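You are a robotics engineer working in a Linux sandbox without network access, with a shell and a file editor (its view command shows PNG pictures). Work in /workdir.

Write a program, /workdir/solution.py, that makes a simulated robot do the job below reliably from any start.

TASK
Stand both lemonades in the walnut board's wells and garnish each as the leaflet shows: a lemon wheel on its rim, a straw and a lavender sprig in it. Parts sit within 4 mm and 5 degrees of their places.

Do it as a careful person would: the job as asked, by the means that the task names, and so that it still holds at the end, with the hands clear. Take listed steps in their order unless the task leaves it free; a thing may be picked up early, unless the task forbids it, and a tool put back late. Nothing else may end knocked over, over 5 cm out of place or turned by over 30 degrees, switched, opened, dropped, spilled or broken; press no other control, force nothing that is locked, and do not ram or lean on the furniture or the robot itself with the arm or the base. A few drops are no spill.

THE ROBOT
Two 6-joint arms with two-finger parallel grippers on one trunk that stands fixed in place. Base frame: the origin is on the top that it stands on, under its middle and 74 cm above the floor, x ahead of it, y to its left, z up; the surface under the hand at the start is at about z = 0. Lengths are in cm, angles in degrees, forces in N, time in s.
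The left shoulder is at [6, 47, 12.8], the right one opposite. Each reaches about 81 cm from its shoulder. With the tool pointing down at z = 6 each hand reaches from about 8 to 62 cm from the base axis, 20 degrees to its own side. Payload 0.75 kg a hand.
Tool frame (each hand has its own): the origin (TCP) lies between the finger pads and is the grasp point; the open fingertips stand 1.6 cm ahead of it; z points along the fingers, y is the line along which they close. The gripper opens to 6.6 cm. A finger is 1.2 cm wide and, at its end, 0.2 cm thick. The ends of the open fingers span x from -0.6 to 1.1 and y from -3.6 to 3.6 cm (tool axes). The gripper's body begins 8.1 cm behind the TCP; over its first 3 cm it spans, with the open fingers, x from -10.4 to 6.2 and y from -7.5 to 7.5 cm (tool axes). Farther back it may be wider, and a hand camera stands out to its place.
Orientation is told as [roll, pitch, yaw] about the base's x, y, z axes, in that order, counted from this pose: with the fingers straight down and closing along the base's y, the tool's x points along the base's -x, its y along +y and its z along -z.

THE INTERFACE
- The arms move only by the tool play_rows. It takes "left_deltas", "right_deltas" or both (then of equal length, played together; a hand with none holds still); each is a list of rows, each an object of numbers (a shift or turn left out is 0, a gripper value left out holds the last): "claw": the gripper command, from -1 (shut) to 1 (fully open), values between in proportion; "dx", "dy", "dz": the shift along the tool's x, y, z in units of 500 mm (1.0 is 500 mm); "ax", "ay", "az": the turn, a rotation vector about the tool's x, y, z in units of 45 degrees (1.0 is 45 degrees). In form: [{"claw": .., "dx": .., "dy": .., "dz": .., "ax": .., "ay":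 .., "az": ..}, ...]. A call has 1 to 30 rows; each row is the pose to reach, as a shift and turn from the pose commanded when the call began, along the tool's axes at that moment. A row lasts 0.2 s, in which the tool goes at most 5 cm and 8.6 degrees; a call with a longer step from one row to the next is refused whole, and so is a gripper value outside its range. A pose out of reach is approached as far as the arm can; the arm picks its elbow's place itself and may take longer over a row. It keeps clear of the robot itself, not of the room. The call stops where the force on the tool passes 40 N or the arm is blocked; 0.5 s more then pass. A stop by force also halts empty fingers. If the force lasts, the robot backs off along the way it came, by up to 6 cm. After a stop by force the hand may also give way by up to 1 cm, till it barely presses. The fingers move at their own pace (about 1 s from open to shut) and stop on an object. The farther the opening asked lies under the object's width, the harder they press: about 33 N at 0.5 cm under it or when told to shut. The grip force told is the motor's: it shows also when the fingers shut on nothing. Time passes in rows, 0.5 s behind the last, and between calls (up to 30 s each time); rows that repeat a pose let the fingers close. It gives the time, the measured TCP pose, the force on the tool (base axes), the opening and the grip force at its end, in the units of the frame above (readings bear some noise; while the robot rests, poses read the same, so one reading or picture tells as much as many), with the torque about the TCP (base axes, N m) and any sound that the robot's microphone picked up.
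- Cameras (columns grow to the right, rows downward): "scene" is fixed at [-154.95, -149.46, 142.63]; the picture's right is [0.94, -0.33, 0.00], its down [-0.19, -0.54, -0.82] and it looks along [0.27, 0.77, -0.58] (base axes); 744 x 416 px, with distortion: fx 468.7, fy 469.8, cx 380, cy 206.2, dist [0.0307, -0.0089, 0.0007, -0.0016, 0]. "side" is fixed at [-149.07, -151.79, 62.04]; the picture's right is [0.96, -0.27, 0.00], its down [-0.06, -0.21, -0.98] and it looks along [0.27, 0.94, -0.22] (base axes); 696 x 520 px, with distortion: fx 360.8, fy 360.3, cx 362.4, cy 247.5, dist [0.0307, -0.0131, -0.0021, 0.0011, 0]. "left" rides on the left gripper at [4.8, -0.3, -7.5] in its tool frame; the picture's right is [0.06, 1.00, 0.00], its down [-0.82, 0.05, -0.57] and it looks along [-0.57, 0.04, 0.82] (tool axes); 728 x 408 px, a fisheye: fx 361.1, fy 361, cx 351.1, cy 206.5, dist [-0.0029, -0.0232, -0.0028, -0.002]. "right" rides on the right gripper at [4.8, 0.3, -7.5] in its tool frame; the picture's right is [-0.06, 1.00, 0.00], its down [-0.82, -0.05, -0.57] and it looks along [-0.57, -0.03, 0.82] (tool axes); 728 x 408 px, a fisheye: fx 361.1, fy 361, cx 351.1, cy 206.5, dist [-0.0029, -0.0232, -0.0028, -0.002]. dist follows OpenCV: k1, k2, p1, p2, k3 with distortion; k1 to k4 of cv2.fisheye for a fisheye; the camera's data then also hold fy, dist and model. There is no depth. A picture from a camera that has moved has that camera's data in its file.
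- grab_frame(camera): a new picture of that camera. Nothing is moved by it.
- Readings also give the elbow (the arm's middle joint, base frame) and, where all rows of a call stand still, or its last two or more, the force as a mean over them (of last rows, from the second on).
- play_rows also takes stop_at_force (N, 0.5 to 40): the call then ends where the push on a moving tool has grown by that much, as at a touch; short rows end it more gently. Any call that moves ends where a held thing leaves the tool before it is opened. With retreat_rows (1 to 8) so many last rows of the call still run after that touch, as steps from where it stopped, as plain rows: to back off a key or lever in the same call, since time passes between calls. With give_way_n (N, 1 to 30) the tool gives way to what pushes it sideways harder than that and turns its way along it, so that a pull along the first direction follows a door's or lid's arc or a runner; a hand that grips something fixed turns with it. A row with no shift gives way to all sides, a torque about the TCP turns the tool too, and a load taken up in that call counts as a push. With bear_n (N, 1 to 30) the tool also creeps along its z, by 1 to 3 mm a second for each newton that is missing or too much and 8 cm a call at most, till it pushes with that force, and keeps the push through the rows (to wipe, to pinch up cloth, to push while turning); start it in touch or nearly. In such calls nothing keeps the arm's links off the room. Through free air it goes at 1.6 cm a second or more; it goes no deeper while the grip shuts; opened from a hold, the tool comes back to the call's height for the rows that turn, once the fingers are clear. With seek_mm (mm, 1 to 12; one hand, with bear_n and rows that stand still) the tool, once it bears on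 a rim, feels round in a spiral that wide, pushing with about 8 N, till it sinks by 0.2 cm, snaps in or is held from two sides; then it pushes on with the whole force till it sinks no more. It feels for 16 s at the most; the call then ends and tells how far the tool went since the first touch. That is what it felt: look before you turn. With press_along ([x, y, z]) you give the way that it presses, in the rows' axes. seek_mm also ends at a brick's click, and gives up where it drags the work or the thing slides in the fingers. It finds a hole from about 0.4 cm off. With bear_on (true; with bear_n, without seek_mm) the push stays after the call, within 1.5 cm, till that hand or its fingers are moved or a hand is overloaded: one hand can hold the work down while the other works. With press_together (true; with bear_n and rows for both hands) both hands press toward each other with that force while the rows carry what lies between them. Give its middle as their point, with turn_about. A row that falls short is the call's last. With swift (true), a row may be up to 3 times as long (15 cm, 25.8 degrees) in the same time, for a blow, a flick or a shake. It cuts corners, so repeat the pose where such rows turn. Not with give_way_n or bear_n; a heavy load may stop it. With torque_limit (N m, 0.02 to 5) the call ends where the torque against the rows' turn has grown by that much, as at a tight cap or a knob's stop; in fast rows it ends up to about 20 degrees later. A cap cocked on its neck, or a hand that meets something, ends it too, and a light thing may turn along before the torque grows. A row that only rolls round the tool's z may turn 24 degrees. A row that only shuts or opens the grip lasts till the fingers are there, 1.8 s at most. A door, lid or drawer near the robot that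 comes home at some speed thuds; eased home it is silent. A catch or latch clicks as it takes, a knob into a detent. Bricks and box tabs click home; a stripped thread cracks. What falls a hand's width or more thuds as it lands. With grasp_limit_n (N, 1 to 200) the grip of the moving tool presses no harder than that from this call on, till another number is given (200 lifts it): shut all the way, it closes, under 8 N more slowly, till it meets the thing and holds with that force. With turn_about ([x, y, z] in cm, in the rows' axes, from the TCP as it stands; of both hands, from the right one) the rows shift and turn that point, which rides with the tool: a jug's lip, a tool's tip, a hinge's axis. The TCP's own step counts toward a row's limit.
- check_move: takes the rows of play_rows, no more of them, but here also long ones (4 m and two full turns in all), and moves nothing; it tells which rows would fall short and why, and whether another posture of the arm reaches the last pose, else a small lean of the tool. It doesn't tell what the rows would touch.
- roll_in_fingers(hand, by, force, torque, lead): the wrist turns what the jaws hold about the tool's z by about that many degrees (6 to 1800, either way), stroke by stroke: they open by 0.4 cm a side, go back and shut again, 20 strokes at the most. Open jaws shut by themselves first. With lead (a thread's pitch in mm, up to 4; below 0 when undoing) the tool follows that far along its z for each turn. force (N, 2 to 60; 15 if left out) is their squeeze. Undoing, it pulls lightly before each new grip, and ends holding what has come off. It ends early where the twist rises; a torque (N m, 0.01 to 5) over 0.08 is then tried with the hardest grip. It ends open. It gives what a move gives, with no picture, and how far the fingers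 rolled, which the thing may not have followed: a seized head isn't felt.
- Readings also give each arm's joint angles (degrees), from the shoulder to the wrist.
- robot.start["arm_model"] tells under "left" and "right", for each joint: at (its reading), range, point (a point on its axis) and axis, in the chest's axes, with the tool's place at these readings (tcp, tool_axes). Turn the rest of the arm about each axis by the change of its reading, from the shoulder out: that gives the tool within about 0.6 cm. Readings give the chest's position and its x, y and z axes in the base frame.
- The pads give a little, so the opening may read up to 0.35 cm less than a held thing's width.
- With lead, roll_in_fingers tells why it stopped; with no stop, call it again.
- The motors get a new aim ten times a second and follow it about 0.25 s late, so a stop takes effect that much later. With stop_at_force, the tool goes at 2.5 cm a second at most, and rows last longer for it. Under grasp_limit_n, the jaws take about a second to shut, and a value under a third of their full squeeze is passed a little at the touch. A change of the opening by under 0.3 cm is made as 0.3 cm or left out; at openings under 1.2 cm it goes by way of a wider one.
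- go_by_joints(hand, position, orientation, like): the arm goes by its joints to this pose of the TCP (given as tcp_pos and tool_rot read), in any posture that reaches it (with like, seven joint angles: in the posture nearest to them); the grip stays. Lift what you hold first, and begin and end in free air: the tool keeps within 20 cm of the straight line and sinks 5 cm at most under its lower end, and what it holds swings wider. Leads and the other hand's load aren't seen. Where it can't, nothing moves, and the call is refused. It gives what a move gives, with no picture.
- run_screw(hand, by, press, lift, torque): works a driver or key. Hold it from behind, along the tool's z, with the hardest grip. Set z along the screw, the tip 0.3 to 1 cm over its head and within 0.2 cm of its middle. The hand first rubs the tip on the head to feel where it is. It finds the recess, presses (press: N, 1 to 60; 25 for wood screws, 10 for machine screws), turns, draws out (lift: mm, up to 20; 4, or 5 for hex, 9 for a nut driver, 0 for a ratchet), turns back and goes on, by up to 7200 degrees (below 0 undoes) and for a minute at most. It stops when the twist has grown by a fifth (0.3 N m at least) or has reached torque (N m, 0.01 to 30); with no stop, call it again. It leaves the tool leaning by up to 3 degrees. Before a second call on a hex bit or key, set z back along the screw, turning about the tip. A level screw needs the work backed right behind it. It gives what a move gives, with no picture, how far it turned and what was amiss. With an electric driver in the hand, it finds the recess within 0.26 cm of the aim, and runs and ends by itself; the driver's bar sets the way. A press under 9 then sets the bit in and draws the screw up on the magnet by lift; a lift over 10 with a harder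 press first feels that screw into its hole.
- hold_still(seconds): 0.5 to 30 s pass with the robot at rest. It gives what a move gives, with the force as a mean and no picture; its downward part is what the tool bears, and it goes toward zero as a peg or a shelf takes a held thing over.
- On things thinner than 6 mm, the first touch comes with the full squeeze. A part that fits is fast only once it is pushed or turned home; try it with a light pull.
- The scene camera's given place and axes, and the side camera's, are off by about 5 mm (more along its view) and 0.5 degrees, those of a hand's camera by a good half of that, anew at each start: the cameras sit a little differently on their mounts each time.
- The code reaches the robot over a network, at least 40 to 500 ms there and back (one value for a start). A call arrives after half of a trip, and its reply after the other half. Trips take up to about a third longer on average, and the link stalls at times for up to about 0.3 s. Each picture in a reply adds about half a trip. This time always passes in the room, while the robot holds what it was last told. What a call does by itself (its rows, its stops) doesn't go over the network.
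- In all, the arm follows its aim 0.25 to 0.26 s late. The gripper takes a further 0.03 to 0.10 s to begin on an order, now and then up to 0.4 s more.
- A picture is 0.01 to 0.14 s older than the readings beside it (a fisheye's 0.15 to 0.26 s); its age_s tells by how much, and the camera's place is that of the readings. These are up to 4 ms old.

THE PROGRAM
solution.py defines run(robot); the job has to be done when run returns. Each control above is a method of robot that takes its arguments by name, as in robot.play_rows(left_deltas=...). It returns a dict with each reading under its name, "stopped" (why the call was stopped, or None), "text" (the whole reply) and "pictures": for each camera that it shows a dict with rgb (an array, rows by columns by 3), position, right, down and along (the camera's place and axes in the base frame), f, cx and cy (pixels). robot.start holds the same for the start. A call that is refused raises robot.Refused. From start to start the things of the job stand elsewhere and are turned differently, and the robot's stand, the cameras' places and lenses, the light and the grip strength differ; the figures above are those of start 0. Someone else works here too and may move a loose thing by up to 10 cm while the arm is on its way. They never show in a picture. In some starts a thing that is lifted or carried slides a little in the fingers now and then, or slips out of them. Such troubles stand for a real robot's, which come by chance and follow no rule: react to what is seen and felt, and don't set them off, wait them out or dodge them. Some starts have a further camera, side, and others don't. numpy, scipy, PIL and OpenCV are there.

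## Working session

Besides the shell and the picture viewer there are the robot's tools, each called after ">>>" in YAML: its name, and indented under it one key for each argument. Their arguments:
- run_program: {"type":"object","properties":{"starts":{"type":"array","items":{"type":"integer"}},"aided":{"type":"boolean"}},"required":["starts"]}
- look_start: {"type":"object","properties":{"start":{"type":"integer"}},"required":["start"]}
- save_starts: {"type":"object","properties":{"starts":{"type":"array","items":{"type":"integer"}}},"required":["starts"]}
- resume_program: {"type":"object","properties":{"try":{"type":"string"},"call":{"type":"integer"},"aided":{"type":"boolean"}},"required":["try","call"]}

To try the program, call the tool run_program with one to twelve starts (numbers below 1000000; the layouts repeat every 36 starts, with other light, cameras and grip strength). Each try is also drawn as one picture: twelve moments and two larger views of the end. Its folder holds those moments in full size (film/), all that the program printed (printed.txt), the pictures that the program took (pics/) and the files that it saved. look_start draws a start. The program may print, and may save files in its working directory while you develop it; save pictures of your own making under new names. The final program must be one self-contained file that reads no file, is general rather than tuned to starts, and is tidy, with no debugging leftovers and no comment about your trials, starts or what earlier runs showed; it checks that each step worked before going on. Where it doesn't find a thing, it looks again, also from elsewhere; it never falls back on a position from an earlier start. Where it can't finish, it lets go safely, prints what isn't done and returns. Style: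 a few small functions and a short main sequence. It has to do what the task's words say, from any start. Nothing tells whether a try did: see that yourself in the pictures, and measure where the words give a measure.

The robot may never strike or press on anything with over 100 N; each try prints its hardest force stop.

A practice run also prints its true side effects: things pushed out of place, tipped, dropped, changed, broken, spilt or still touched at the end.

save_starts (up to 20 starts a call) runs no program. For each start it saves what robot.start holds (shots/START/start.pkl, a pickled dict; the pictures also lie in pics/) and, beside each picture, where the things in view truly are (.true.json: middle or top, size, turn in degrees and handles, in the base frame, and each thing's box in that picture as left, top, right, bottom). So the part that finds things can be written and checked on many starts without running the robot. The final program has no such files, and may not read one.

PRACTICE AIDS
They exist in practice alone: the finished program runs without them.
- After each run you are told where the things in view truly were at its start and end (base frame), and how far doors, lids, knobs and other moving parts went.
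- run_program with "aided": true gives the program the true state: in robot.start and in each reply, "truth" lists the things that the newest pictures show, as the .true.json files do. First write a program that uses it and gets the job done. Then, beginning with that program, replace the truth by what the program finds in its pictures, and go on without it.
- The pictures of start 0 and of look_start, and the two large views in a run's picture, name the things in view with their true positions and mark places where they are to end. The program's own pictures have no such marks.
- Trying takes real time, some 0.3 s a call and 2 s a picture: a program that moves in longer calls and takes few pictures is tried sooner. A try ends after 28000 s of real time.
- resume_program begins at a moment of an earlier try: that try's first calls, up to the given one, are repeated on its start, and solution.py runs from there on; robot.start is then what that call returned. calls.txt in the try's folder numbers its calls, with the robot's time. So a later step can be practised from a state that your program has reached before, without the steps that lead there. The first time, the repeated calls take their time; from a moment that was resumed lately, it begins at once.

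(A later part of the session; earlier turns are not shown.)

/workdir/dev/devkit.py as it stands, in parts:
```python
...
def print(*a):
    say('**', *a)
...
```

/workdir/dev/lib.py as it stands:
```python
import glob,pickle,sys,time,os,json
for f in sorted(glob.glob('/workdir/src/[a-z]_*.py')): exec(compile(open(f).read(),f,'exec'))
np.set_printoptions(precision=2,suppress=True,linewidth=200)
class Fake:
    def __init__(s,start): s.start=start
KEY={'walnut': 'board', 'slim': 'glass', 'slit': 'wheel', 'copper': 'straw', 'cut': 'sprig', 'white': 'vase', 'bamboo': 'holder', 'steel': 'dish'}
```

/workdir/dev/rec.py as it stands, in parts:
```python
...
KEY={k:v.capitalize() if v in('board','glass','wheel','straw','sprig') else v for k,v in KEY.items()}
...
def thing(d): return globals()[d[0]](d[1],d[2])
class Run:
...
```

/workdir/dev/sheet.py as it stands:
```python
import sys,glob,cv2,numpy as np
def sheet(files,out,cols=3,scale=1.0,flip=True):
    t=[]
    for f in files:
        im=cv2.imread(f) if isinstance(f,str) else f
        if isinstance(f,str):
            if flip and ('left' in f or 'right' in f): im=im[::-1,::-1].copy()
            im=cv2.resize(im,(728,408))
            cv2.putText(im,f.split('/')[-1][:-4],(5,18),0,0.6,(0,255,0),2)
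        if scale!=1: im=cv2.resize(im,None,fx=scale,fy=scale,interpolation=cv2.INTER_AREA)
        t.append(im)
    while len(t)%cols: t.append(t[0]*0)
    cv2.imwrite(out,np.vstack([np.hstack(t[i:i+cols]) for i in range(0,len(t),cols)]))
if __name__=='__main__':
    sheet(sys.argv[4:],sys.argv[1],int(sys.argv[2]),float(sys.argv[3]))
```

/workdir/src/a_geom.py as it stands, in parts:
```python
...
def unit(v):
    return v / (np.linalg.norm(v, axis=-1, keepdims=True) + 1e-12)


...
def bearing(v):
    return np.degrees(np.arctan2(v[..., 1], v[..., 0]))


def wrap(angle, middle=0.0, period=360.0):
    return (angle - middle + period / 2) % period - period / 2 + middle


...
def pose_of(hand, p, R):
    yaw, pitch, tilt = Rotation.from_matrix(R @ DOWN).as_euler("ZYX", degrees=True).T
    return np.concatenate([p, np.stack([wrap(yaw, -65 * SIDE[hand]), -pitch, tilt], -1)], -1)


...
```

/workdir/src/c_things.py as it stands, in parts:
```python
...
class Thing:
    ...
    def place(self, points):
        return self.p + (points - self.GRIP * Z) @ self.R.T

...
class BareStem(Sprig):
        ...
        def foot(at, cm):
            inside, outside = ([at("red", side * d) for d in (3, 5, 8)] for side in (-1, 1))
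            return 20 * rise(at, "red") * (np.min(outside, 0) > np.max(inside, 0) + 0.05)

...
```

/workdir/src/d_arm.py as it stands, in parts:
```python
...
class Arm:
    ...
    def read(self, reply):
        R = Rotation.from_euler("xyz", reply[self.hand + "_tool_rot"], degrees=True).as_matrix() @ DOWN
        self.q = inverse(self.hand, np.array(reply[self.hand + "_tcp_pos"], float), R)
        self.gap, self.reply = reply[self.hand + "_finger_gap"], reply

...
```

```bash
cd /workdir; python3 - <<'E'
exec(open('/workdir/dev/rec.py').read())
R=Run('043_start1');
import pprint
print(R.pics[-1]['truth'])
E
sed -n '/1500.*RELEASE Sprig/,+45p' runs/043_start1/out.txt | cut -c1-230
```

```text
[{'name': 'walnut serving board', 'centre': [15.5, -6.9, 0.9], 'size': [25.0, 12.0, 1.7], 'yaw': -90.0, 'tilt': 0, 'foot_top_z': [0.0, 1.7]}, {'name': 'slim lemonade glass', 'centre': [15.5, -0.9, 8.3], 'size': [5.8, 5.8, 15.0], 'yaw': -61.0, 'tilt': 0, 'foot_top_z': [0.8, 15.8]}, {'name': 'slit lemon wheel', 'centre': [15.4, 1.8, 15.4], 'size': [5.0, 0.7, 4.9], 'yaw': -89.0, 'tilt': 2, 'foot_top_z': [12.9, 18.0]}, {'name': 'copper straw', 'centre': [16.0, -1.5, 12.0], 'size': [0.8, 0.8, 20.0], 'yaw': -38.0, 'tilt': 0, 'foot_top_z': [2.0, 22.0]}, {'name': 'cut lavender sprig', 'centre': [14.8, 0.9, 13.2], 'size': [1.2, 1.2, 23.0], 'yaw': 159.0, 'tilt': 12, 'foot_top_z': [1.8, 24.6]}, {'name': 'slim lemonade glass', 'centre': [15.5, -12.9, 8.3], 'size': [5.8, 5.8, 15.0], 'yaw': -54.0, 'tilt': 0, 'foot_top_z': [0.8, 15.8]}, {'name': 'slit lemon wheel', 'centre': [15.5, -15.5, 15.4], 'size': [5.0, 0.7, 4.9], 'yaw': 91.0, 'tilt': 2, 'foot_top_z': [12.9, 18.0]}, {'name': 'copper straw', 'centre': [16.3, -12.1, 12.0], 'size': [0.8, 0.8, 20.0], 'yaw': -105.0, 'tilt': 0, 'foot_top_z':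 [2.0, 22.0]}, {'name': 'cut lavender sprig', 'centre': [14.9, -12.2, 13.5], 'size': [1.2, 1.2, 23.0], 'yaw': -119.0, 'tilt': 2, 'foot_top_z': [2.0, 25.0]}, {'name': 'white bud vase', 'centre': [27.2, 7.8, 3.5], 'size': [5.0, 5.0, 7.0], 'yaw': -104.0, 'tilt': 0, 'foot_top_z': [0.0, 7.0]}, {'name': 'bamboo straw holder', 'centre': [22.6, -31.5, 2.5], 'size': [11.0, 5.5, 5.0], 'yaw': -108.0, 'tilt': 0, 'foot_top_z': [0.0, 5.0]}, {'name': 'white bud vase', 'centre': [32.2, 20.0, 3.5], 'size': [5.0, 5.0, 7.0], 'yaw': -88.0, 'tilt': 0, 'foot_top_z': [0.0, 7.0]}, {'name': 'steel garnish dish', 'centre': [10.4, -29.2, 1.8], 'size': [12.0, 7.0, 3.6], 'yaw': -94.0, 'tilt': 0, 'foot_top_z': [0.0, 3.6]}, {'name': 'leaflet', 'centre': [44.4, -11.8, 13.3], 'size': [42.0, 19.3, 26.5], 'yaw': -98.0, 'tilt': 0, 'foot_top_z': [0.0, 26.5]}]
 883  1500 p186   RELEASE Sprig left lean [2.04 0.1 ] believed-true [0.01 0.07 0.04] true z 13.7 tilt 2
 884  1506 p186   grip 3.0 left [ 14.9  -11.88  25.24 -81.77  48.76  -2.92] F [1.1, -1.9, 1.3] gap 2.96 N 0.1
 886  1511 p186 ADVANCE Straw 1 {}
 886  1511 p186  INSPECT
 900  1532 p190   compare #64 Straw at [ 16.28 -12.31  12.13] tilt 0.18 | err [ 0.11 -0.06  0.13] true tilt 0 | q 81:96/84:96/40:96/15:24 53:81/72:118/61:134/0:0 68:114/51:124/46:124/0:0 46:79/56:79/46:65/0:22 sd 0.05 0.32
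 900  1532 p190   in_place Straw 1 YES [ 0.18 -0.18  0.13]
 900  1532 p190   compare #65 Sprig at [ 14.94 -12.4   13.91] tilt 2.26 | err [ 0.17 -0.04  0.41] true tilt 2 | q 9:70/31:70/54:70/14:23 54:81/72:118/60:134/0:0 66:114/52:124/47:124/0:0 46:79/55:79/41:65/0:22 84:96/82:96/35:96/15:
 900  1532 p190   in_place Sprig 1 YES [ 0.03 -0.04  0.47]
 900  1532 p190 ADVANCE Sprig 0 {}
 900  1532 p190  PICK
 912  1558 p192   sight #66 Sprig at [26.67  5.17 11.19] tilt 23.01 | err [ 0.01  0.05 -0.01] true tilt 24 | q 42:62/51:70 sd 0.12 2.87
 917  1566 p193   sight #67 Sprig at [26.6   5.39 11.17] tilt 22.90 | err [-0.05  0.26 -0.03] true tilt 24 | q 21:28/45:62/52:70 sd 0.11 2.82
 918  1569 p193    settle 1 [ 0.09  0.07 -0.  ] [ 0.21  0.09 -0.07] F [1.6, -1.1, 0.3]
 920  1570 p194   sight #68 Sprig at [26.54  5.33 11.17] tilt 22.92 | err [-0.11  0.21 -0.03] true tilt 24 | q 18:32/21:28/43:62/52:70 sd 0.11 2.78
 921  1572 p194    settle 1 [ 0.06 -0.07 -0.11] [ 0.06 -0.05 -0.14] F [0.7, -1.6, 0.7]
 923  1574 p195   sight #69 Sprig at [26.58  5.29 11.12] tilt 22.70 | err [-0.07  0.17 -0.08] true tilt 24 | q 25:32/21:31/21:28/42:62/52:70 sd 0.10 2.69
 925  1577 p195    settle 2 [0.02 0.08 0.05] [ 0.06 -0.08  0.12] F [-1.2, 3.0, -1.6]
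 926  1580 p195   grip 0 left [ 26.06   1.46  21.67 -80.06  18.31   7.35] F [-1.5, 1.1, 0.9] gap 0.85 N 9.4
 927  1584 p195 ADVANCE Sprig 0 {}
 927  1584 p195  PLACE
 930  1591 p195    settle 1 [ 0.12 -0.13 -0.2 ] [ 0.02 -0.    0.16] F [1.0, -2.9, 1.5]
 968  1653 p207   compare #70 Sprig at [14.8  -7.43 14.16] tilt 1.83 | err [ 0.06 -0.07 -0.04] true tilt 2 | q 27:70/37:56/47:53/44:63/43:53/45:53/21:35 76:109/60:139/87:129/70:126/53:94/62:127/0:0 65:124/70:124/73:124/55:124/74:1
 968  1653 p207   plumb #71 Sprig at [14.8  -7.47 14.1 ] tilt 1.52 | err [ 0.06 -0.11 -0.1 ] true tilt 2 coarse [ 1.57 -0.93] fine [ 1.39 -0.63] sd [0.09 0.1  0.14] q 72:103/65:103/54:103/57:103/56:103/63:103 [[68, 75, 74, 79, 67,
 973  1668 p207    settle 2 [ 0.08 -0.02 -0.12] [ 0.2  -0.18  0.24] F [1.0, -0.3, -0.4]
 974  1673 p207    settle 1 [-0.1   0.05  0.08] [-0.07  0.17 -0.19] F [-0.1, 2.9, -1.9]
 978  1681 p208   risks [1.2, 0.8, 0.9]
 978  1681 p208   RELEASE Sprig left lean [0.92 0.1 ] believed-true [ 0.06 -0.09 -0.12] true z 14.0 tilt 1
 979  1686 p208   grip 3.0 left [ 14.58  -0.88  25.2  -84.3   41.31  -2.17] F [0.1, -1.0, -0.8] gap 2.96 N 0.1
 981  1691 p208 ADVANCE Straw 0 {}
 981  1691 p208  INSPECT
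 995  1713 p212   compare #73 Straw at [15.7  -1.7  12.06] tilt 0.30 | err [-0.09 -0.05  0.06] true tilt 0 | q 70:96/83:94/89:96/19:32 34:82/85:141/65:137/9:33 65:99/51:103/66:124/0:0 8:65/56:79/33:65/0:0 sd 0.04 0.19
 995  1713 p212   in_place Straw 0 YES [-0.    0.11  0.07]
 995  1713 p212   compare #74 Sprig at [14.53  0.82 13.41] tilt 11.64 | err [-0.05  0.08  0.21] true tilt 13 | q 25:70/27:70/52:70/1:4 34:82/85:141/66:138/9:33 61:98/51:103/67:124/0:0 14:65/56:79/35:65/0:0 71:96/86:94/89:96/19:32 
 995  1713 p212   in_place Sprig 0 NO [ 3.32 -0.14 -0.17]
1008  1741 p215   compare #75 Sprig at [14.51  0.8  13.47] tilt 12.02 | err [-0.07  0.06  0.27] true tilt 13 | q 26:70/61:70/24:67/25:70/27:70/52:70/1:4 87:113/61:123/48:88/34:82/85:141/65:137/8:33 71:124/58:114/77:124/64:98/52:10
1008  1741 p215   in_place Sprig 0 NO [ 3.32 -0.11 -0.08]
1008  1741 p215 ADVANCE Sprig 0 {'Spr0': 0}
1008  1741 p215  PICK
1022  1770 p217   sight #76 Sprig at [14.4   0.98 13.72] tilt 11.70 | err [-0.18  0.24  0.52] true tilt 13 | q 13:57/42:70 sd 0.17 1.02
1028  1785 p218   sight #77 Sprig at [14.36  0.72 13.09] tilt 13.18 | err [-0.22 -0.02 -0.11] true tilt 13 | q 22:29/17:62/47:70 sd 0.10 0.80
1029  1788 p218    settle 1 [ 0.02  0.07 -0.02] [ 0.21 -0.02  0.2 ] F [0.6, -0.2, -2.2]
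1031  1789 p219   sight #78 Sprig at [14.37  0.71 13.08] tilt 13.24 | err [-0.21 -0.03 -0.12] true tilt 13 | q 20:34/22:28/18:62/47:70 sd 0.10 0.80
1032  1791 p219    settle 1 [-0.04 -0.13  0.06] [-0.32  0.1  -0.02] F [-0.5, -0.1, 0.6]
1034  1792 p220   sight #79 Sprig at [14.39  0.78 13.05] tilt 12.97 | err [-0.19  0.04 -0.15] true tilt 13 | q 22:34/19:34/22:28/18:62/47:70 sd 0.09 0.78
1035  1794 p220    settle 1 [-0.01 -0.01  0.02] [-0.06 -0.11  0.07] F [-0.1, -0.5, 0.4]
1036  1798 p220   grip 0 left [ 14.24   3.59  23.75 -39.47  48.05 -13.68] F [0.0, 0.6, -0.3] gap 0.88 N 10.0
```

```bash
cd /workdir; cat > dev/t_rel.py <<'E'
exec(open('/workdir/dev/rec.py').read())
def nearest(T,name,p):
    T=[t for t in T or [] if KEY.get(t['name'].split()[0])==name]
    t=min(T,key=lambda t:np.linalg.norm(np.array(t['centre'])-p),default=None)
    return t if t and np.linalg.norm((np.array(t['centre'])-p)[:2])<5 else None
def releases(pat):
  for d in sorted(glob.glob(f'/workdir/runs/{pat}')):
    if not os.path.exists(d+'/rec.pkl'): continue
    R=Run(d.split('/')[-1]);g=None
    for i,r in enumerate(R.rec):
        g=r.get('gauge') or g
        if r['tag']!='release' or r['thing'][0]!='Sprig': continue
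        t=thing(r['thing']);P={k:thing(v) for k,v in r['placed'].items()}
        if t.place(0*Z)[2]<1.5: continue
        w=min((0,1),key=lambda w:np.linalg.norm(P['Glass',w].p-t.p));s=P['Straw',w];gl=P['Glass',w]
        back=lambda p:g[1].T@(p-g[2])
        k=r['k'];a=nearest(R.pics[k]['truth'],'Sprig',back(t.place(11.5*Z)))
        sw=next((x for j in range(k,0,-1) if (x:=nearest(R.pics[j]['truth'],'Straw',back(s.place(10*Z))))),None)
        after=[(nearest(p['truth'],'Sprig',back(t.place(11.5*Z))),nearest(p['truth'],'Straw',back(s.place(10*Z)))) for p in R.pics[k+1:k+5]]
        z=[x[0] for x in after if x[0]];sz=[x[1] for x in after if x[1]]
        if not z or not a: continue
        yield SimpleNamespace(R=R,i=i,name=d.split('_start')[-1],run=d.split('/')[-1],r=r,t=t,s=s,gl=gl,w=w,g=g,a=a,sw=sw,z=z[-1],z0=z[0],sz=sz[-1] if sz else None,P=P)
if __name__=='__main__':
  E=[]
  for o in releases(sys.argv[1]):
    t,s,g=o.t,o.s,o.g;foot=t.place(0*Z);head=t.place(19.8*Z)[:2];top=s.place(20*Z)[:2];c=top-head;l=head-foot[:2];n=unit(c);m=np.array([-n[1],n[0]])
    W=lambda x:(g[1]@np.array(x['centre'])+g[2])
    e=(t.place(11.5*Z)-s.place(10*Z))[:2]-(W(o.a)-W(o.sw))[:2];mv=(W(o.z)-W(o.a))[:2];E.append([e@n,e@m])
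    pose=pose_of(o.r['hand'],*o.r['tool']);ms=(W(o.sz)-W(o.sw))[:2] if o.sz else np.zeros(2)
    print('%2s c%-4d w%d %s hd%4.0f p%2.0f N%4.1f z%.1f b%5.2f | al %.2f ac %5.2f r %.2f | e %5.2f %5.2f | t%d->%2d mv %4.1f %4.1f z%.1f| st t%d>%s %4.1f %4.1f %s'%(o.name,o.r['call'],o.w,o.r['hand'][0],wrap(pose[3]-bearing(n)),pose[4],o.r['N'],o.a['centre'][2],o.r['bias'] or 0,l@n,l@m,np.linalg.norm(c),e@n,e@m,o.a['tilt'],o.z['tilt'],mv@n,mv@m,o.z['centre'][2],o.sw['tilt'],o.sz and o.sz['tilt'],ms@n,ms@m,'OK' if o.z['tilt']<5 else ''))
  print(np.mean(E,0),np.std(E,0))
E
python3 dev/t_rel.py '043_*'
```

```text
 1 c883  w1 l hd -87 p48 N 3.5 z13.7 b 0.00 | al 0.71 ac -0.03 r 1.11 | e  0.00  0.10 | t2-> 2 mv  0.0  0.1 z13.5| st t0>0  0.0  0.0 OK
 1 c978  w0 l hd -88 p41 N 9.1 z14.0 b 0.00 | al 0.32 ac  0.02 r 1.10 | e  0.06 -0.07 | t1->13 mv  0.2  2.4 z13.2| st t0>0  0.0  0.0 
 1 c1116 w0 l hd -89 p40 N 9.5 z13.6 b 0.00 | al 0.40 ac  0.03 r 1.05 | e -0.02 -0.03 | t2->13 mv  0.0  2.4 z13.2| st t0>0  0.0  0.0 
 1 c1260 w0 l hd -90 p40 N 2.0 z13.8 b 0.00 | al 0.45 ac  0.01 r 1.13 | e -0.02 -0.03 | t2->12 mv  0.1  2.4 z13.2| st t0>0  0.0  0.0 
11 c819  w1 l hd -86 p48 N 3.0 z13.6 b 0.00 | al 0.64 ac -0.02 r 1.07 | e -0.04  0.05 | t2-> 2 mv  0.0  0.0 z13.5| st t0>0  0.0  0.0 OK
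11 c922  w0 l hd -86 p48 N 2.6 z13.7 b 0.00 | al 0.51 ac -0.01 r 1.12 | e -0.14 -0.06 | t2-> 2 mv  0.0  0.0 z13.5| st t0>0  0.0  0.0 OK
11 c1078 w1 r hd  91 p51 N 3.1 z13.8 b-0.15 | al 0.52 ac -0.14 r 1.00 | e -0.01 -0.02 | t2->16 mv  1.0 -2.4 z13.1| st t0>0  0.0  0.0 
11 c1213 w1 r hd  87 p39 N 3.9 z13.8 b-0.02 | al 0.44 ac -0.01 r 1.05 | e -0.13  0.07 | t1-> 1 mv  0.0  0.0 z13.5| st t0>0  0.0  0.0 OK
11 c1341 w0 l hd -87 p56 N 3.9 z13.8 b-0.17 | al 0.58 ac -0.15 r 1.11 | e  0.05 -0.04 | t3-> 3 mv  0.1 -0.0 z13.5| st t0>0  0.0  0.0 OK
15 c825  w1 l hd -91 p48 N19.1 z13.8 b 0.00 | al 0.55 ac -0.00 r 1.08 | e  0.08  0.04 | t1-> 2 mv  0.1 -0.0 z13.5| st t0>0  0.0  0.0 OK
15 c921  w0 l hd -83 p40 N15.7 z13.7 b 0.00 | al 0.57 ac  0.02 r 1.15 | e -0.07 -0.01 | t2->15 mv  2.1  1.3 z13.1| st t0>0  0.0  0.0 
15 c1068 w0 l hd -95 p40 N 3.7 z13.8 b 0.00 | al 0.62 ac  0.00 r 1.04 | e -0.06 -0.02 | t2->15 mv  2.1  1.3 z13.1| st t0>0  0.0  0.0 
15 c1208 w0 l hd -91 p38 N17.4 z13.7 b 0.00 | al 0.72 ac -0.00 r 1.06 | e -0.02  0.03 | t2->16 mv  2.1  1.3 z13.1| st t0>0  0.0  0.0 
 2 c799  w1 l hd -86 p48 N 3.4 z13.6 b 0.00 | al 0.58 ac  0.01 r 1.13 | e  0.13  0.06 | t2-> 3 mv  0.1  0.1 z13.5| st t0>0  0.0  0.0 OK
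 2 c893  w0 l hd -80 p41 N 9.3 z13.5 b 0.00 | al 0.35 ac -0.00 r 1.05 | e -0.00 -0.13 | t1-> 1 mv  0.0  0.0 z13.5| st t0>0  0.0  0.0 OK
 2 c1043 w0 l hd -95 p49 N 2.1 z13.7 b 0.03 | al 0.38 ac  0.02 r 1.15 | e  0.00 -0.11 | t1->13 mv  0.6  2.3 z13.2| st t0>0  0.0  0.0 
 2 c1180 w0 l hd -89 p38 N 2.9 z13.7 b-0.03 | al 0.39 ac -0.03 r 1.14 | e -0.00 -0.08 | t1-> 1 mv  0.1 -0.0 z13.5| st t0>0  0.0  0.0 OK
20 c798  w1 l hd -86 p49 N 4.4 z13.5 b 0.00 | al 0.82 ac  0.02 r 1.01 | e  0.15 -0.07 | t3->16 mv  2.1 -1.3 z13.1| st t0>0  0.0  0.0 
20 c931  w1 r hd  91 p47 N 4.4 z13.5 b 0.00 | al 0.90 ac  0.04 r 1.04 | e -0.31  0.04 | t1-> 1 mv  0.0  0.0 z13.5| st t0>0  0.0  0.0 OK
20 c1029 w0 l hd -96 p49 N22.6 z13.8 b 0.00 | al 0.85 ac -0.04 r 1.07 | e -0.13 -0.19 | t3->13 mv  1.7 -1.1 z13.2| st t0>0  0.0  0.0 
20 c1165 w0 l hd -81 p48 N21.9 z13.8 b 0.00 | al 0.79 ac  0.01 r 1.08 | e -0.01  0.05 | t3-> 3 mv  0.0  0.0 z13.5| st t0>0  0.0  0.0 OK
26 c809  w1 l hd -88 p48 N 4.8 z13.9 b 0.00 | al 0.66 ac -0.03 r 1.08 | e -0.00  0.04 | t2->15 mv  2.2 -1.3 z13.1| st t0>0  0.0  0.0 
26 c941  w1 r hd  87 p56 N 4.3 z13.8 b 0.00 | al 0.71 ac -0.01 r 1.09 | e -0.06  0.21 | t2->13 mv  1.8  0.9 z13.2| st t0>0  0.0  0.0 
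26 c1214 w1 r hd  82 p55 N 3.5 z13.6 b 0.00 | al 0.75 ac -0.04 r 1.11 | e -0.06  0.04 | t2-> 5 mv  0.4 -0.5 z13.5| st t0>0  0.0  0.0 
31 c819  w1 l hd -90 p62 N 4.4 z13.8 b 0.00 | al 0.67 ac -0.01 r 1.03 | e -0.08 -0.04 | t2->13 mv  0.2 -2.4 z13.2| st t0>0  0.0  0.0 
31 c952  w1 r hd  81 p39 N 3.7 z13.8 b 0.00 | al 0.42 ac  0.01 r 1.04 | e -0.00 -0.01 | t2->12 mv  0.2 -2.3 z13.2| st t0>0  0.0  0.0 
31 c1090 w1 r hd  86 p40 N 3.8 z13.7 b 0.00 | al 0.54 ac  0.01 r 1.02 | e -0.00 -0.00 | t2->13 mv  0.5 -2.4 z13.2| st t0>0  0.0  0.0 
31 c1230 w1 r hd  83 p41 N23.9 z13.5 b 0.00 | al 0.54 ac -0.00 r 1.00 | e -0.05  0.23 | t2->13 mv  1.7  1.2 z13.2| st t0>0  0.0  0.0 
32 c791  w1 l hd -86 p48 N 2.5 z13.6 b 0.00 | al 0.79 ac  0.02 r 1.11 | e -0.05 -0.00 | t2-> 3 mv  0.1  0.0 z13.5| st t0>0  0.1  0.0 OK
32 c886  w0 l hd -78 p56 N 3.9 z13.6 b 0.00 | al 0.94 ac  0.02 r 1.03 | e -0.12 -0.09 | t3->15 mv  1.8  1.5 z13.1| st t0>0  0.0  0.0 
32 c1152 w0 l hd -90 p47 N 4.2 z13.8 b 0.00 | al 0.64 ac -0.03 r 1.11 | e -0.04 -0.11 | t2-> 2 mv  0.1  0.0 z13.5| st t0>0  0.0  0.0 OK
32 c1309 w0 l hd -84 p48 N15.4 z13.8 b-0.14 | al 0.78 ac -0.11 r 1.07 | e -0.05  0.02 | t2->16 mv  2.0  1.3 z13.1| st t0>0  0.0  0.0 
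34 c782  w1 l hd -86 p48 N 5.2 z13.5 b 0.00 | al 0.87 ac  0.02 r 1.11 | e -0.07  0.02 | t3-> 3 mv  0.0  0.0 z13.5| st t0>0  0.0  0.0 OK
34 c918  w1 r hd  86 p39 N 5.0 z13.8 b 0.00 | al 0.76 ac -0.03 r 1.06 | e  0.03  0.06 | t3-> 3 mv  0.1 -0.0 z13.5| st t0>0  0.0  0.0 OK
34 c1016 w0 l hd -92 p56 N 3.0 z13.8 b 0.00 | al 0.55 ac -0.01 r 1.10 | e -0.03 -0.16 | t2->16 mv  2.3  1.1 z13.1| st t0>0  0.0  0.0 
35 c782  w1 l hd -86 p48 N 4.7 z13.6 b 0.00 | al 0.57 ac -0.00 r 1.14 | e -0.06 -0.01 | t2-> 2 mv  0.0  0.0 z13.5| st t0>0  0.0  0.0 OK
35 c885  w0 l hd -83 p48 N 2.2 z13.6 b 0.00 | al 0.24 ac -0.01 r 1.15 | e  0.06 -0.03 | t1-> 1 mv  0.1 -0.0 z13.5| st t0>0  0.0  0.0 OK
35 c1038 w0 l hd -80 p49 N 3.6 z13.6 b 0.01 | al 0.35 ac  0.02 r 1.06 | e -0.00 -0.06 | t1->12 mv  0.1  2.3 z13.3| st t0>0  0.0  0.0 
35 c1171 w0 l hd -89 p38 N12.6 z13.6 b 0.04 | al 0.22 ac  0.03 r 1.06 | e -0.05 -0.01 | t1-> 1 mv  0.0  0.1 z13.5| st t0>0  0.0  0.0 OK
 5 c768  w1 l hd -86 p48 N 3.7 z13.7 b 0.00 | al 0.75 ac  0.02 r 1.09 | e  0.13 -0.00 | t3-> 3 mv  0.1 -0.0 z13.5| st t0>0  0.0  0.0 OK
 5 c869  w0 l hd -87 p49 N 3.8 z13.6 b 0.00 | al 0.45 ac  0.00 r 1.05 | e -0.07 -0.04 | t1-> 1 mv  0.0  0.0 z13.5| st t0>0  0.0  0.0 OK
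 5 c1020 w0 l hd -89 p41 N20.7 z13.5 b 0.15 | al 0.46 ac  0.12 r 1.12 | e -0.09 -0.15 | t2-> 2 mv  0.0  0.0 z13.5| st t0>0  0.0  0.0 OK
 5 c1146 w0 l hd -86 p41 N 3.3 z13.7 b 0.08 | al 0.50 ac  0.10 r 1.07 | e -0.11  0.02 | t1->13 mv  0.2  2.3 z13.2| st t0>0  0.0  0.0 
 5 c1277 w0 l hd -83 p40 N 4.2 z13.6 b-0.18 | al 0.60 ac -0.14 r 1.14 | e -0.08 -0.06 | t1-> 2 mv  0.1 -0.1 z13.5| st t0>0  0.0  0.0 OK
 8 c785  w1 l hd -85 p46 N 3.3 z13.5 b 0.00 | al 0.50 ac -0.03 r 1.14 | e  0.02 -0.40 | t3->18 mv  1.9 -2.0 z12.9| st t0>0  0.0  0.0 
 8 c941  w1 r hd  91 p52 N17.2 z13.7 b 0.00 | al 0.62 ac  0.02 r 1.06 | e -0.02  0.07 | t2->13 mv  1.7  0.8 z13.2| st t0>0  0.0  0.0 
 8 c1079 w1 r hd  86 p55 N16.5 z13.7 b 0.00 | al 0.74 ac -0.02 r 1.14 | e -0.14  0.01 | t2->13 mv  1.8  0.6 z13.2| st t0>0  0.0  0.0 
[-0.03 -0.02] [0.08 0.1 ]
```

```bash
cd /workdir; cat dev/t_side.py; cat dev/lib.py; cat src/e_plan.py
```

```text
exec(open('/workdir/dev/smoke.py').read().split("if __name__")[0])
for n in range(36):
    rob=Kin(pickle.load(open(f'/workdir/shots/{n}/start.pkl','rb')));cell=rob.cell=Cell(rob);cell.board,things=true_things(n);cell.stands=[t.stand()[None] for t in things]
    for h,a in cell.arms.items(): a.q=a.joints(np.array([19,38*SIDE[h],33,-50*SIDE[h],10,0.]))
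    for k,w in PARTS[:6]: cell.placed[k,w]=cell.seat(k,w);cell.verdicts[k,w]=True
    s='%2d %s %4.0f'%(n,cell.board.p[:2],bearing(cell.board.R[:,0]))
    for w in (1,0):
      for h,arm in cell.arms.items():
        c=[]
        for pitch in Sprig.PITCHES:
            held=Sprig(PINCH,axes_of(np.array([0,0,0,0,pitch,0.])).T)
            st=stances(arm,held,cell.seat(Sprig,w),Sprig.SIDES,cell.offset(w,Sprig.STAGES),cell.obstacles(arm));c.append('%2.0f'%st[0][0] if st else ' -')
        s+=' | %s%d '%(h[0],w)+' '.join(c)
      cell.placed[Sprig,w]=cell.seat(Sprig,w)
    print(s)
import glob,pickle,sys,time,os,json
for f in sorted(glob.glob('/workdir/src/[a-z]_*.py')): exec(compile(open(f).read(),f,'exec'))
np.set_printoptions(precision=2,suppress=True,linewidth=200)
class Fake:
    def __init__(s,start): s.start=start
KEY={'walnut': 'board', 'slim': 'glass', 'slit': 'wheel', 'copper': 'straw', 'cut': 'sprig', 'white': 'vase', 'bamboo': 'holder', 'steel': 'dish'}


# ---------------------------------------------------------------- planning
# An obstacle is a set of upright cylinders, one a row: [x, y, radius, bottom, top].

TABLE = np.array([[0, 0, 300, -50, 0.0]])
MAST = np.array([[0, 0, 5.2, 0, 12]] + [[2.8 - 0.35 * z, 0, 3.2, z, z + 4] for z in range(12, 70, 4)])
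ARM_BASES = np.array([[x, y, radius, 0, top] for x, radius, top in ((6, 8, 17.0), (-7, 8, 9)) for y in (47, -47)])
LEAFLET_ZONE = np.array([[131 + 0.7 * z, 0, 100, 0, z + 3] for z in range(0, 25, 4)])
UNSURVEYED = np.array([[0, 0, 300, 0, 23.0]])
EFFORT = np.array([1, 1, 1, 0.15, 0.15, 0.15])  # weights of a pose's parts in the length of a way
RANDOM = np.random.default_rng(1)


def as_obstacle(centres, radii):
    centres, radii = centres.reshape(-1, 3), np.broadcast_to(radii, centres.shape[:-1]).ravel()
    return np.c_[centres[:, :2], radii, centres[:, 2] - radii, centres[:, 2] + radii]


def distance_to(obstacle, points, far=8.0):
    """How far each point is from an obstacle, up to far; below 0 inside it."""
    flat, (ox, oy, radius, bottom, top) = points.reshape(-1, 3), obstacle.T
    low, high = np.min([ox - radius, oy - radius, bottom], 1) - far, np.max([ox + radius, oy + radius, top], 1) + far
    near = np.flatnonzero(np.all([(flat[:, i] > low[i]) & (flat[:, i] < high[i]) for i in range(3)], 0))
    x, y, z = flat[near].T.astype(np.float32, order="C")
    least, distances = np.full(len(near), far, np.float32), np.full(len(flat), far, np.float32)
    for ox, oy, radius, bottom, top in obstacle.tolist():
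        side, over = np.sqrt((x - ox) ** 2 + (y - oy) ** 2) - radius, np.maximum(bottom - z, z - top)
        corner = np.sqrt(np.maximum(side, 0) ** 2 + np.maximum(over, 0) ** 2)
        least = np.minimum(least, corner + np.minimum(np.maximum(side, over), 0))
    distances[near] = least
    return distances.reshape(points.shape[:-1])


def clearance(arm, poses, obstacles, opened=0):
    """How far the arm stays from each obstacle (last axis) at some poses."""
    centres, radii = arm.balls(poses, opened)
    return np.stack([np.min(distance_to(obstacle, centres) - radii, -1) for obstacle in obstacles], -1)


def joint_room(arm, poses):
    """Degrees to the nearest joint limit, or to having the wrist right over the shoulder."""
    q = arm.joints(poses)
    lean = q[..., 1] + (q[..., 2] + KINK) / 2
    return np.minimum(np.minimum(q - JOINT_LOW, JOINT_HIGH - q).min(-1), 3 * (lean - 12))


def effort(a, b):
    return np.linalg.norm((a - b) * EFFORT, axis=-1)


def routes(arm, goal, obstacles):
    """Corners of clear ways to the goal, ever more roundabout. A load leans no more on the way than at its ends."""
    start = arm.pose
    ends = clearance(arm, np.array([start, goal]), obstacles)
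    room = min(0, *joint_room(arm, np.array([start, goal]))) - 1.5

    def cost(paths, shyness=0.15):
        run = np.pad(np.cumsum(effort(paths[:, 1:], paths[:, :-1]), 1), ((0, 0), (1, 0)))[..., None]
        needed, wished = (np.minimum(ends[0] + k * run, ends[1] + k * (run[:, -1:] - run)) for k in (0.15, shyness))
        clear = clearance(arm, paths, obstacles)
        strain = np.maximum(room - joint_room(arm, paths), 0).max(1)
        strain += np.abs(np.diff(arm.joints(paths), axis=1)).max((1, 2)) > 90
        tight = np.maximum(np.minimum(wished, 3) - clear, 0).max(2)
        safe = (strain == 0) & np.all(clear > np.minimum(needed - 0.25, 1.2), (1, 2))
        return run[:, -1, 0] + 30 * tight.max(1) ** 2 + 60 * np.mean(tight, 1) + 20 * strain + 100 * ~safe, safe

    price, safe = cost(polyline([start, goal], 1, 3)[None])
    if safe[0] and price[0] < effort(start, goal) + 3:
        yield [goal]
    stray = np.array([6, 6, 5, 25, 10, 8]) * ([1, 1, 1, 1, 0, 0] if arm.held else 1)
    for boldness, shyness in ((1, 0.15), (1.5, 0.4), (2, 0.8)):
        lifted = np.linspace(start, goal, 3) + np.multiply.outer([0, 4, 8, 13, 18], [0, 0, 1, 0, 0, 0])[:, None]
        elite = np.vstack([lifted, np.linspace(start, goal, 5)[None, 1:4]])
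        for scale in np.geomspace(boldness, 0.12, 9):
            noise = RANDOM.normal(size=(100, 3, 6)) * (RANDOM.random((100, 3, 1)) < 0.6)
            vias = np.vstack([elite, elite[RANDOM.integers(len(elite), size=100)] + noise * stray * scale])
            corners = np.concatenate([np.tile(start, (len(vias), 1, 1)), vias, np.tile(goal, (len(vias), 1, 1))], 1)
            paths = np.linspace(corners[:, :-1], corners[:, 1:], 8, endpoint=False, axis=2).reshape(len(vias), -1, 6)
            elite = vias[np.argsort(cost(np.concatenate([paths, corners[:, -1:]], 1), shyness)[0])[:10]]
        for vias in elite:
            if cost(polyline([start, *vias, goal], 0.8, 3)[None])[1][0]:
                yield [*vias, goal]
                break


def travel(arm, goals, obstacles):
    """Go to the first of some goals to which there is a clear way, and tell which it was.

    A goal is a pose, or a pose followed by others that the arm must be able to go on to from there.
    """
    for i, (goal, *beyond) in enumerate(map(np.atleast_2d, goals)):
        for corners in routes(arm, goal, obstacles):
            if arm.can_follow(corners + beyond):
                arm.move(*corners, step=2.0 if arm.held else 3.0)
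                return i
    raise Trouble(f"the {arm.hand} arm has no clear way to where it is needed")


def travel_to_best(arm, poses, scores, obstacles):
    best = np.argsort(-scores)[[rank for rank in (0, 1, 2, 4, 8, 16, 32, 64, 128) if rank < len(scores)]]
    return best[travel(arm, poses[best], obstacles)]


def run_up(arm, near, goal, obstacles):
    """A clear pose about a near one, from which all joints have to slide to the goal, so that none sticks short."""
    poses = near + np.array([[0, 0, up, yaw, 0, 0] for up in (0, 1) for yaw in (-6, -3, 0, 3, 6)])
    sliding = np.min(np.abs(arm.joints(poses) - arm.joints(goal)) / FRICTION, 1)
    tight = np.maximum(1.5 - clearance(arm, poses, obstacles), 0).sum(1) + (joint_room(arm, poses) < 0)
    return poses[np.argmax(sliding - 10 * tight)]


def vantages(arm, points, distance, obstacles, screens, count=20000):
    """The present pose and random ones, if clear, from which the hand's camera looks toward some points.

    Gives the poses, the camera's places, and which of the points each one shows.
    """
    eye = View(arm.picture, (np.zeros(3), np.eye(3)), arm.true_mount(), arm.gap)
    pitch, sway = (arm.upright_pitch, [175, 12, 12]) if arm.held else (15, [175, 50, 60])
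    angles = RANDOM.uniform(-1, 1, (count, 3)) * sway + [-65 * SIDE[arm.hand], pitch, 0]
    rays = eye.rays(RANDOM.uniform([0.25, 0.1], [0.75, 0.8], (count, 2)) * eye.size)
    target = eye.p + rays * RANDOM.uniform(*distance, (count, 1))
    offsets = np.einsum("nij,nj->ni", axes_of(np.pad(angles, ((0, 0), (3, 0)))), target)
    poses = np.vstack([arm.pose, np.c_[points.mean(0) - offsets, angles]])
    poses = poses[joint_room(arm, poses) > 2]
    poses = poses[clearance(arm, poses, obstacles).min(-1) > 2.5]
    pixels = eye.pixels((points - poses[:, None, :3]) @ axes_of(poses))
    seen = eye.holds(pixels, 14) & eye.shows(pixels)
    keep = np.argsort(-seen.sum(1), kind="stable")[:900]
    poses, seen = poses[keep], seen[keep]
    eyes = poses[:, :3] + axes_of(poses) @ eye.p
    sights = np.linspace(eyes[:, None], points + 4 * unit(eyes[:, None] - points), 16)
    for screen in screens:
        seen &= distance_to(screen, sights, 0.1).min(0) > 0
    if not seen.any():
        raise Trouble(f"the {arm.hand} hand has nowhere to look from")
    return poses, eyes, seen
```

```bash
cd /workdir; cat src/f_cell.py; cat src/a_geom.py
```

```text
# ---------------------------------------------------------------- the work place

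LEFT_WELL, RIGHT_WELL = 0, 1
REGIONS = {"left": ((-14, -12), (46, 48)), "right": ((-14, -48), (48, 12))}  # where each hand's things may stand


class Cell:
    """Both arms and all that is known about the things on the table."""

    def __init__(self, robot):
        self.arms = {hand: Arm(robot, hand) for hand in SIDE}
        self.board, self.stock, self.stands = None, [], []
        self.placed, self.verdicts, self.setbacks = {}, {}, Counter()  # by kind and well

    def other(self, arm):
        return next(other for other in self.arms.values() if other is not arm)

    def screens(self, arm, *ignored):
        """What may stand in the line of sight of an arm's camera."""
        other, things = self.other(arm), [self.board, *self.stock, *self.placed.values()]
        balls = [other.balls(other.pose)] + [thing.balls() for thing in things if thing and thing not in ignored]
        return [MAST, *self.stands, *(as_obstacle(*each) for each in balls)]

    def obstacles(self, arm, *ignored):
        return [ARM_BASES, TABLE, LEAFLET_ZONE, *self.screens(arm, *ignored)]

    def park(self, arm):
        """Take a hand up and to its own side."""
        side = SIDE[arm.hand]
        x, y, yaw, pitch = (27, 25, -40, arm.upright_pitch) if arm.held else (19, 38, -50, 10)
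        goals = [np.array([x, y * side, z, yaw * side, pitch, 0.0]) for z in (33, 38)]
        if effort(arm.pose, goals[0]) > 2:
            travel(arm, goals, self.obstacles(arm))

    def rise(self, arm):
        """Take a hand straight up over all things, as far as that goes."""
        goals = [shifted(arm.pose, max(33 - arm.pose[2], 0) * (Z + share * arm.homeward)) for share in (0, 0.3, 0.6)]
        try:
            travel(arm, [goal for goal in goals if joint_room(arm, goal) > 0], self.obstacles(arm))
        except Trouble:
            self.park(arm)

    def sound(self, *kinds):
        """The parts of some kinds that are known to be in place, by kind and well."""
        return {key: self.placed[key] for key in product(kinds, (LEFT_WELL, RIGHT_WELL)) if self.verdicts.get(key)}

    def disturb(self, well, kinds=(Straw, Sprig)):
        """Work at a glass may have upset its garnish."""
        for kind in kinds:
            self.verdicts.pop((kind, well), None)

    def forget(self, thing):
        self.stock = [other for other in self.stock if other is not thing]
        self.placed = {key: other for key, other in self.placed.items() if other is not thing}

    def note(self, thing):
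        """Remember a thing that has left the fingers. Tells if that was at a place of its kind."""
        kind = type(thing)
        for well in (LEFT_WELL, RIGHT_WELL):
            if (kind, well) not in self.placed and (kind is Glass or (Glass, well) in self.placed):
                seat = self.seat(kind, well)
                off = thing.place(0 * Z) - seat.place(0 * Z)
                if np.hypot(*off[:2]) < 2.5:
                    self.placed[kind, well] = thing if off[2] < 0.5 else thing.moved(np.r_[-off[2] * Z, 0, 0, 0])
                    self.disturb(well)
                    return True
        self.stock.append(thing)
        return False

    def offset(self, well, parts):
        """A shift given as (outward, back, up) at a well."""
        return (np.array(parts) * [np.sign(Board.WELLS[well, 0]), -1, 1]) @ self.board.R.T

    def seat(self, kind, well):
        """A thing of a kind in its place."""
        middle = self.board.place(Board.WELLS[well]) if kind is Glass else self.placed[Glass, well].place(0 * Z)
        foot, R = np.r_[middle[:2], Board.FLOOR] + self.offset(well, kind.SEAT), self.board.R
        if kind is Sprig:
            straw = self.placed[Straw, well] if self.verdicts.get((Straw, well)) else self.seat(Straw, well)
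            reach = straw.place(Straw.LENGTH * Z) - foot
            R = swing(Z, unit(reach - Sprig.TOUCH * unit(reach * [1, 1, 0]))) @ about(Z, bearing(reach) + 90)
        return kind(foot + kind.GRIP * R[:, 2], R)


def first_sighting(cell, arm):
    """Look for the board from one high place after another."""
    side = SIDE[arm.hand]
    for pose in ([19, 26, 31, -88, -5, 0], [24, 22, 30, -80, -8, 0], [15, 24, 31, -95, -5, 0], [16, 34, 34, -85, 0, 0]):
        travel(arm, [np.array(pose, float) * [1, side, 1, side, 1, 1]], cell.obstacles(arm) + [UNSURVEYED])
        view = arm.look()
        sighting = sight_board(view, spot_board(view))
        if sighting:
            return view, sighting
    raise Trouble("the board is not to be seen")


def calibrate_arm(cell, arm, sightings, count=9):
    """Photograph the board from postures that differ as much as can be, and fit the arm's errors to that."""
    view, sighting = first_sighting(cell, arm)
    views = []
    for _ in range(2 * count):
        views.append(view)
        if sighting:
            sightings.append((arm, view.q, sighting[1]))
            fit_mount(arm, views)
            cell.board = calibrate(list(cell.arms.values()), sightings, cell.board or sighting[0])
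        if sum(owner is arm for owner, _, _ in sightings) >= count:
            return views
        obstacles = cell.obstacles(arm) + [UNSURVEYED]
        poses, _, seen = vantages(arm, cell.board.place(Board.MARKS), (36, 52), obstacles, cell.screens(arm))
        novelty = np.linalg.norm((arm.joints(poses)[:, None] - [v.q for v in views]) * [2, 1.5, 1, 1, 1, 0.4], axis=-1)
        travel_to_best(arm, poses, novelty.min(1) - 0.3 * effort(arm.pose, poses) + 100 * seen.sum(1), obstacles)
        view = arm.look()
        sighting = sight_board(view, [cell.board] + spot_board(view, 1))
    raise Trouble("the board was seen too seldom to calibrate the arm")


def get_ready(cell):
    """Calibrate both arms and find the things."""
    for arm in cell.arms.values():
        cell.park(arm)
    sightings, taken = [], []
    for arm in cell.arms.values():
        taken += [(arm, view) for view in calibrate_arm(cell, arm, sightings)]
        cell.park(arm)
    views = [arm.view_of(view.picture, view.q, view.gap) for arm, view in taken]
    for arm in cell.arms.values():
        survey(cell, arm, views)
        cell.park(arm)


def look_round(cell, arm, views):
    """Take a picture, from above all things, of that part of the arm's side which the views show least."""
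    cells = grid(*REGIONS[arm.hand], 5)[1:-1, 1:-1].reshape(-1, 2)
    points = np.c_[cells, RANDOM.uniform(5, 20, len(cells))]
    count = sum(view.shows(view.pixels(points)) * (np.linalg.norm(points - view.p, axis=1) < 50) for view in views)
    obstacles = cell.obstacles(arm) + [UNSURVEYED]
    poses, eyes, seen = vantages(arm, points, (25, 45), obstacles, [], 8000)
    fresh = np.min([np.linalg.norm(eyes - view.p, axis=1) for view in views] + [np.full(len(eyes), 15)], 0)
    travel_to_best(arm, poses, (seen / (1 + count) ** 2).sum(1) * fresh / (60 + effort(arm.pose, poses)), obstacles)
    return arm.look()


def find_stock(cell, kind, views):
    """The things of a kind that wait to be placed, as far as the views show them; and whether these are all."""
    known = [thing for thing in cell.placed.values() if type(thing) is kind]
    found = []
    for fit in spot(kind, views, *REGIONS[kind.HAND]):
        thing = fit.things[0]
        if quality(fit) > 0.3 and all(np.linalg.norm((thing.p - other.p)[:2]) > 3 for other in known + found):
            found.append(thing)
    return found[:2 - len(known)], len(known + found) >= 2


def survey(cell, arm, views=()):
    """Find the things on an arm's side, with as many new pictures as it takes."""
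    views, kinds = list(views), [kind for kind in KINDS if kind.HAND == arm.hand]
    for count in range(1, 11):
        views.append(look_round(cell, arm, views))
        if count >= 3:
            found, complete = zip(*(find_stock(cell, kind, views) for kind in kinds))
            if all(complete):
                break
    cell.stock = [thing for thing in cell.stock if thing.HAND != arm.hand] + sum(found, [])
    cell.stands += [thing.stand()[None] for thing in sum(found, [])]


def find_board(cell, arm):
    """Seek the board anew; what is in place on it goes along with it."""
    obstacles, old = cell.obstacles(arm) + [UNSURVEYED], cell.board
    poses, eyes, seen = vantages(arm, old.place(1.5 * Board.MARKS), (36, 52), obstacles, cell.screens(arm))
    travel_to_best(arm, poses, 30 * seen.sum(1) - angle_between(eyes - old.p, Z), obstacles)
    view = arm.look()
    fits = [measure([view], [guess], [STRAY, spread((2, 2, 0), (0, 0, 5))], (2, 1.2, 0.6, 0.3, 0.2))
            for guess in [old] + spot_board(view)]
    fit = max(fits, key=quality)
    new = Board(fit.things[0].p, about(Z, wrap(bearing(fit.things[0].R[:, 0]), bearing(old.R[:, 0]), 180)))
    if quality(fit) > 0.35 and np.abs(new.place(Board.WELLS) - old.place(Board.WELLS)).max() > 0.7:
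        cell.board = new
        cell.placed = {key: thing.seen_from(old.p, old.R).carried(new.p, new.R) for key, thing in cell.placed.items()}


def search(cell, kind):
    """Look again for the board, and for the things on the side of some kind if none is in that hand."""
    arm = cell.arms[kind.HAND]
    seeker = cell.other(arm) if arm.held else arm
    cell.rise(seeker)
    find_board(cell, seeker)
    if not arm.held:
        survey(cell, arm)
"""Two garnished lemonades on the walnut board.

Both arms first calibrate themselves on the board with their hand cameras. The left arm then
stands the glasses in the wells, the right arm sets the lemon wheels and the straws, and the left
arm adds the lavender. Every step is aimed by sight and checked afterwards.

Lengths are in cm and angles in degrees. A pose is [x, y, z, yaw, pitch, tilt] of the TCP: the
fingers point down, lean by pitch toward the heading yaw, and by tilt to its left.
"""
from collections import Counter
from copy import copy
from itertools import product
from types import SimpleNamespace

import cv2
import numpy as np
from scipy.ndimage import gaussian_filter, gaussian_filter1d, map_coordinates, maximum_filter1d
from scipy.optimize import least_squares
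from scipy.spatial.transform import Rotation

X, Y, Z = np.eye(3)
DOWN = np.diag([-1.0, 1.0, -1.0])
SIDE = {"left": 1, "right": -1}
UPPER_ARM, FOREARM, HAND, KINK = 30.594, 30.0, 19.97, 11.31
JOINT_LOW = np.array([-170, -100, 16, -165, 22, -168])
JOINT_HIGH = np.array([170, 66, 165, 165, 122, 168])
OPEN = 6.6
FRICTION = np.array([0.17, 0.5, 0.5, 0.15, 0.13, 0.15])  # half of each joint's dead band


class Trouble(Exception):
    """A step cannot be done as planned."""


class Missing(Trouble):
    """A thing is not where it ought to be."""


class Slipped(Trouble):
    """A thing has left an arm's fingers."""

    def __init__(self, arm, thing):
        super().__init__(f"the {thing.NAME} has slipped out of the fingers")
        self.arm, self.thing = arm, thing


# ---------------------------------------------------------------- geometry

def unit(v):
    return v / (np.linalg.norm(v, axis=-1, keepdims=True) + 1e-12)


def dot(a, b):
    return np.sum(a * b, -1)


def turn(vector):
    """Rotation matrices for rotation vectors in degrees."""
    return Rotation.from_rotvec(np.radians(vector)).as_matrix()


def turned_by(R):
    return np.degrees(Rotation.from_matrix(R).as_rotvec())


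def about(axis, angle):
    """Rotation matrices for turns about a unit axis."""
    angle, K = np.radians(angle), np.cross(np.eye(3), axis)
    return np.eye(3) + np.multiply.outer(np.sin(angle), K) + np.multiply.outer(1 - np.cos(angle), K @ K)


def swing(a, b):
    """The least turn from one unit vector to another."""
    return turn(unit(np.cross(a, b)) * angle_between(a, b))


def angle_between(a, b):
    return np.degrees(np.arctan2(np.linalg.norm(np.cross(a, b), axis=-1), dot(a, b)))


def heading(angle):
    return about(Z, angle) @ X


def bearing(v):
    return np.degrees(np.arctan2(v[..., 1], v[..., 0]))


def wrap(angle, middle=0.0, period=360.0):
    return (angle - middle + period / 2) % period - period / 2 + middle


def ring(n):
    return heading(np.arange(n) * 360.0 / n)


def axes_of(pose):
    """The tool's axes at a pose, as columns."""
    return about(Z, pose[..., 3]) @ about(Y, -pose[..., 4]) @ about(X, pose[..., 5]) @ DOWN


def pose_of(hand, p, R):
    yaw, pitch, tilt = Rotation.from_matrix(R @ DOWN).as_euler("ZYX", degrees=True).T
    return np.concatenate([p, np.stack([wrap(yaw, -65 * SIDE[hand]), -pitch, tilt], -1)], -1)


def shifted(poses, by):
    return poses + np.concatenate([by, 0 * by], -1)


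def backed(poses, distance):
    """Poses drawn back along the fingers."""
    return shifted(poses, -distance * axes_of(poses)[..., 2])


def shoulder(hand):
    return np.array([6.0, 47.0 * SIDE[hand], 12.8])


def forward(hand, q):
    """TCP, tool axes, elbow and wrist for joint angles."""
    s, (q1, q2, q3, q4, q5, q6) = SIDE[hand], np.moveaxis(q, -1, 0)
    waist = about(Z, -s * q1)
    elbow = shoulder(hand) + UPPER_ARM * (waist @ about(Y, q2 + KINK))[..., 2]
    fore = waist @ about(Y, q2 + q3)
    wrist = elbow + FOREARM * fore[..., 2]
    R = fore @ about(Z, -s * q4) @ about(Y, q5) @ about(Z, -s * q6)
    return wrist + HAND * R[..., 2], R, elbow, wrist


def inverse(hand, p, R):
    """Joint angles for a TCP and tool axes; out of reach, the elbow comes out past its limit."""
    s, w = SIDE[hand], p - HAND * R[..., 2] - shoulder(hand)
    d = np.linalg.norm(w, axis=-1)
    lean = np.degrees(np.arccos(w[..., 2] / d))
    up, down = (np.degrees(np.arccos(np.clip((a * a + d * d - b * b) / (2 * a * d), -1, 1)))
                for a, b in ((UPPER_ARM, FOREARM), (FOREARM, UPPER_ARM)))
    fore = about(Z, bearing(w)) @ about(Y, lean + down)
    W = np.swapaxes(fore, -1, -2) @ R
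    q4 = np.degrees(np.arctan2(W[..., 1, 2], W[..., 0, 2]))
    q5 = np.degrees(np.arccos(np.clip(W[..., 2, 2], -1, 1)))
    q6 = np.degrees(np.arctan2(W[..., 2, 1], -W[..., 2, 0]))
    return np.stack([-s * bearing(w), lean - up - KINK, up + down + KINK, -s * q4, q5, -s * q6], -1)


class Camera:
    """A fisheye picture and where it was taken from."""

    def __init__(self, picture, p, R):
        self.picture, self.p, self.R = picture, p, R
        self.focal = np.array([picture["f"], picture["fy"]])
        self.middle = np.array([picture["cx"], picture["cy"]])
        self.size = np.array(picture["rgb"].shape[1::-1])

    def stretch(self, angle):
        return np.polyval(np.r_[self.picture["dist"][::-1], 1], np.minimum(angle, 1.25) ** 2)

    def pixels(self, points):
        v = (points - self.p) @ self.R
        angle = np.arctan2(np.hypot(v[..., 0], v[..., 1]), v[..., 2])
        return unit(v[..., :2]) * (angle * self.stretch(angle))[..., None] * self.focal + self.middle

    def rays(self, pixels):
        m = (pixels - self.middle) / self.focal
        angle = radius = np.linalg.norm(m, axis=-1, keepdims=True)
        for _ in range(8):
            angle = radius / self.stretch(angle)
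        return np.concatenate([unit(m) * np.sin(angle), np.cos(angle)], -1) @ self.R.T

    def holds(self, pixels, margin=3):
        return np.all((pixels > margin) & (pixels < self.size - 1 - margin), -1)
```

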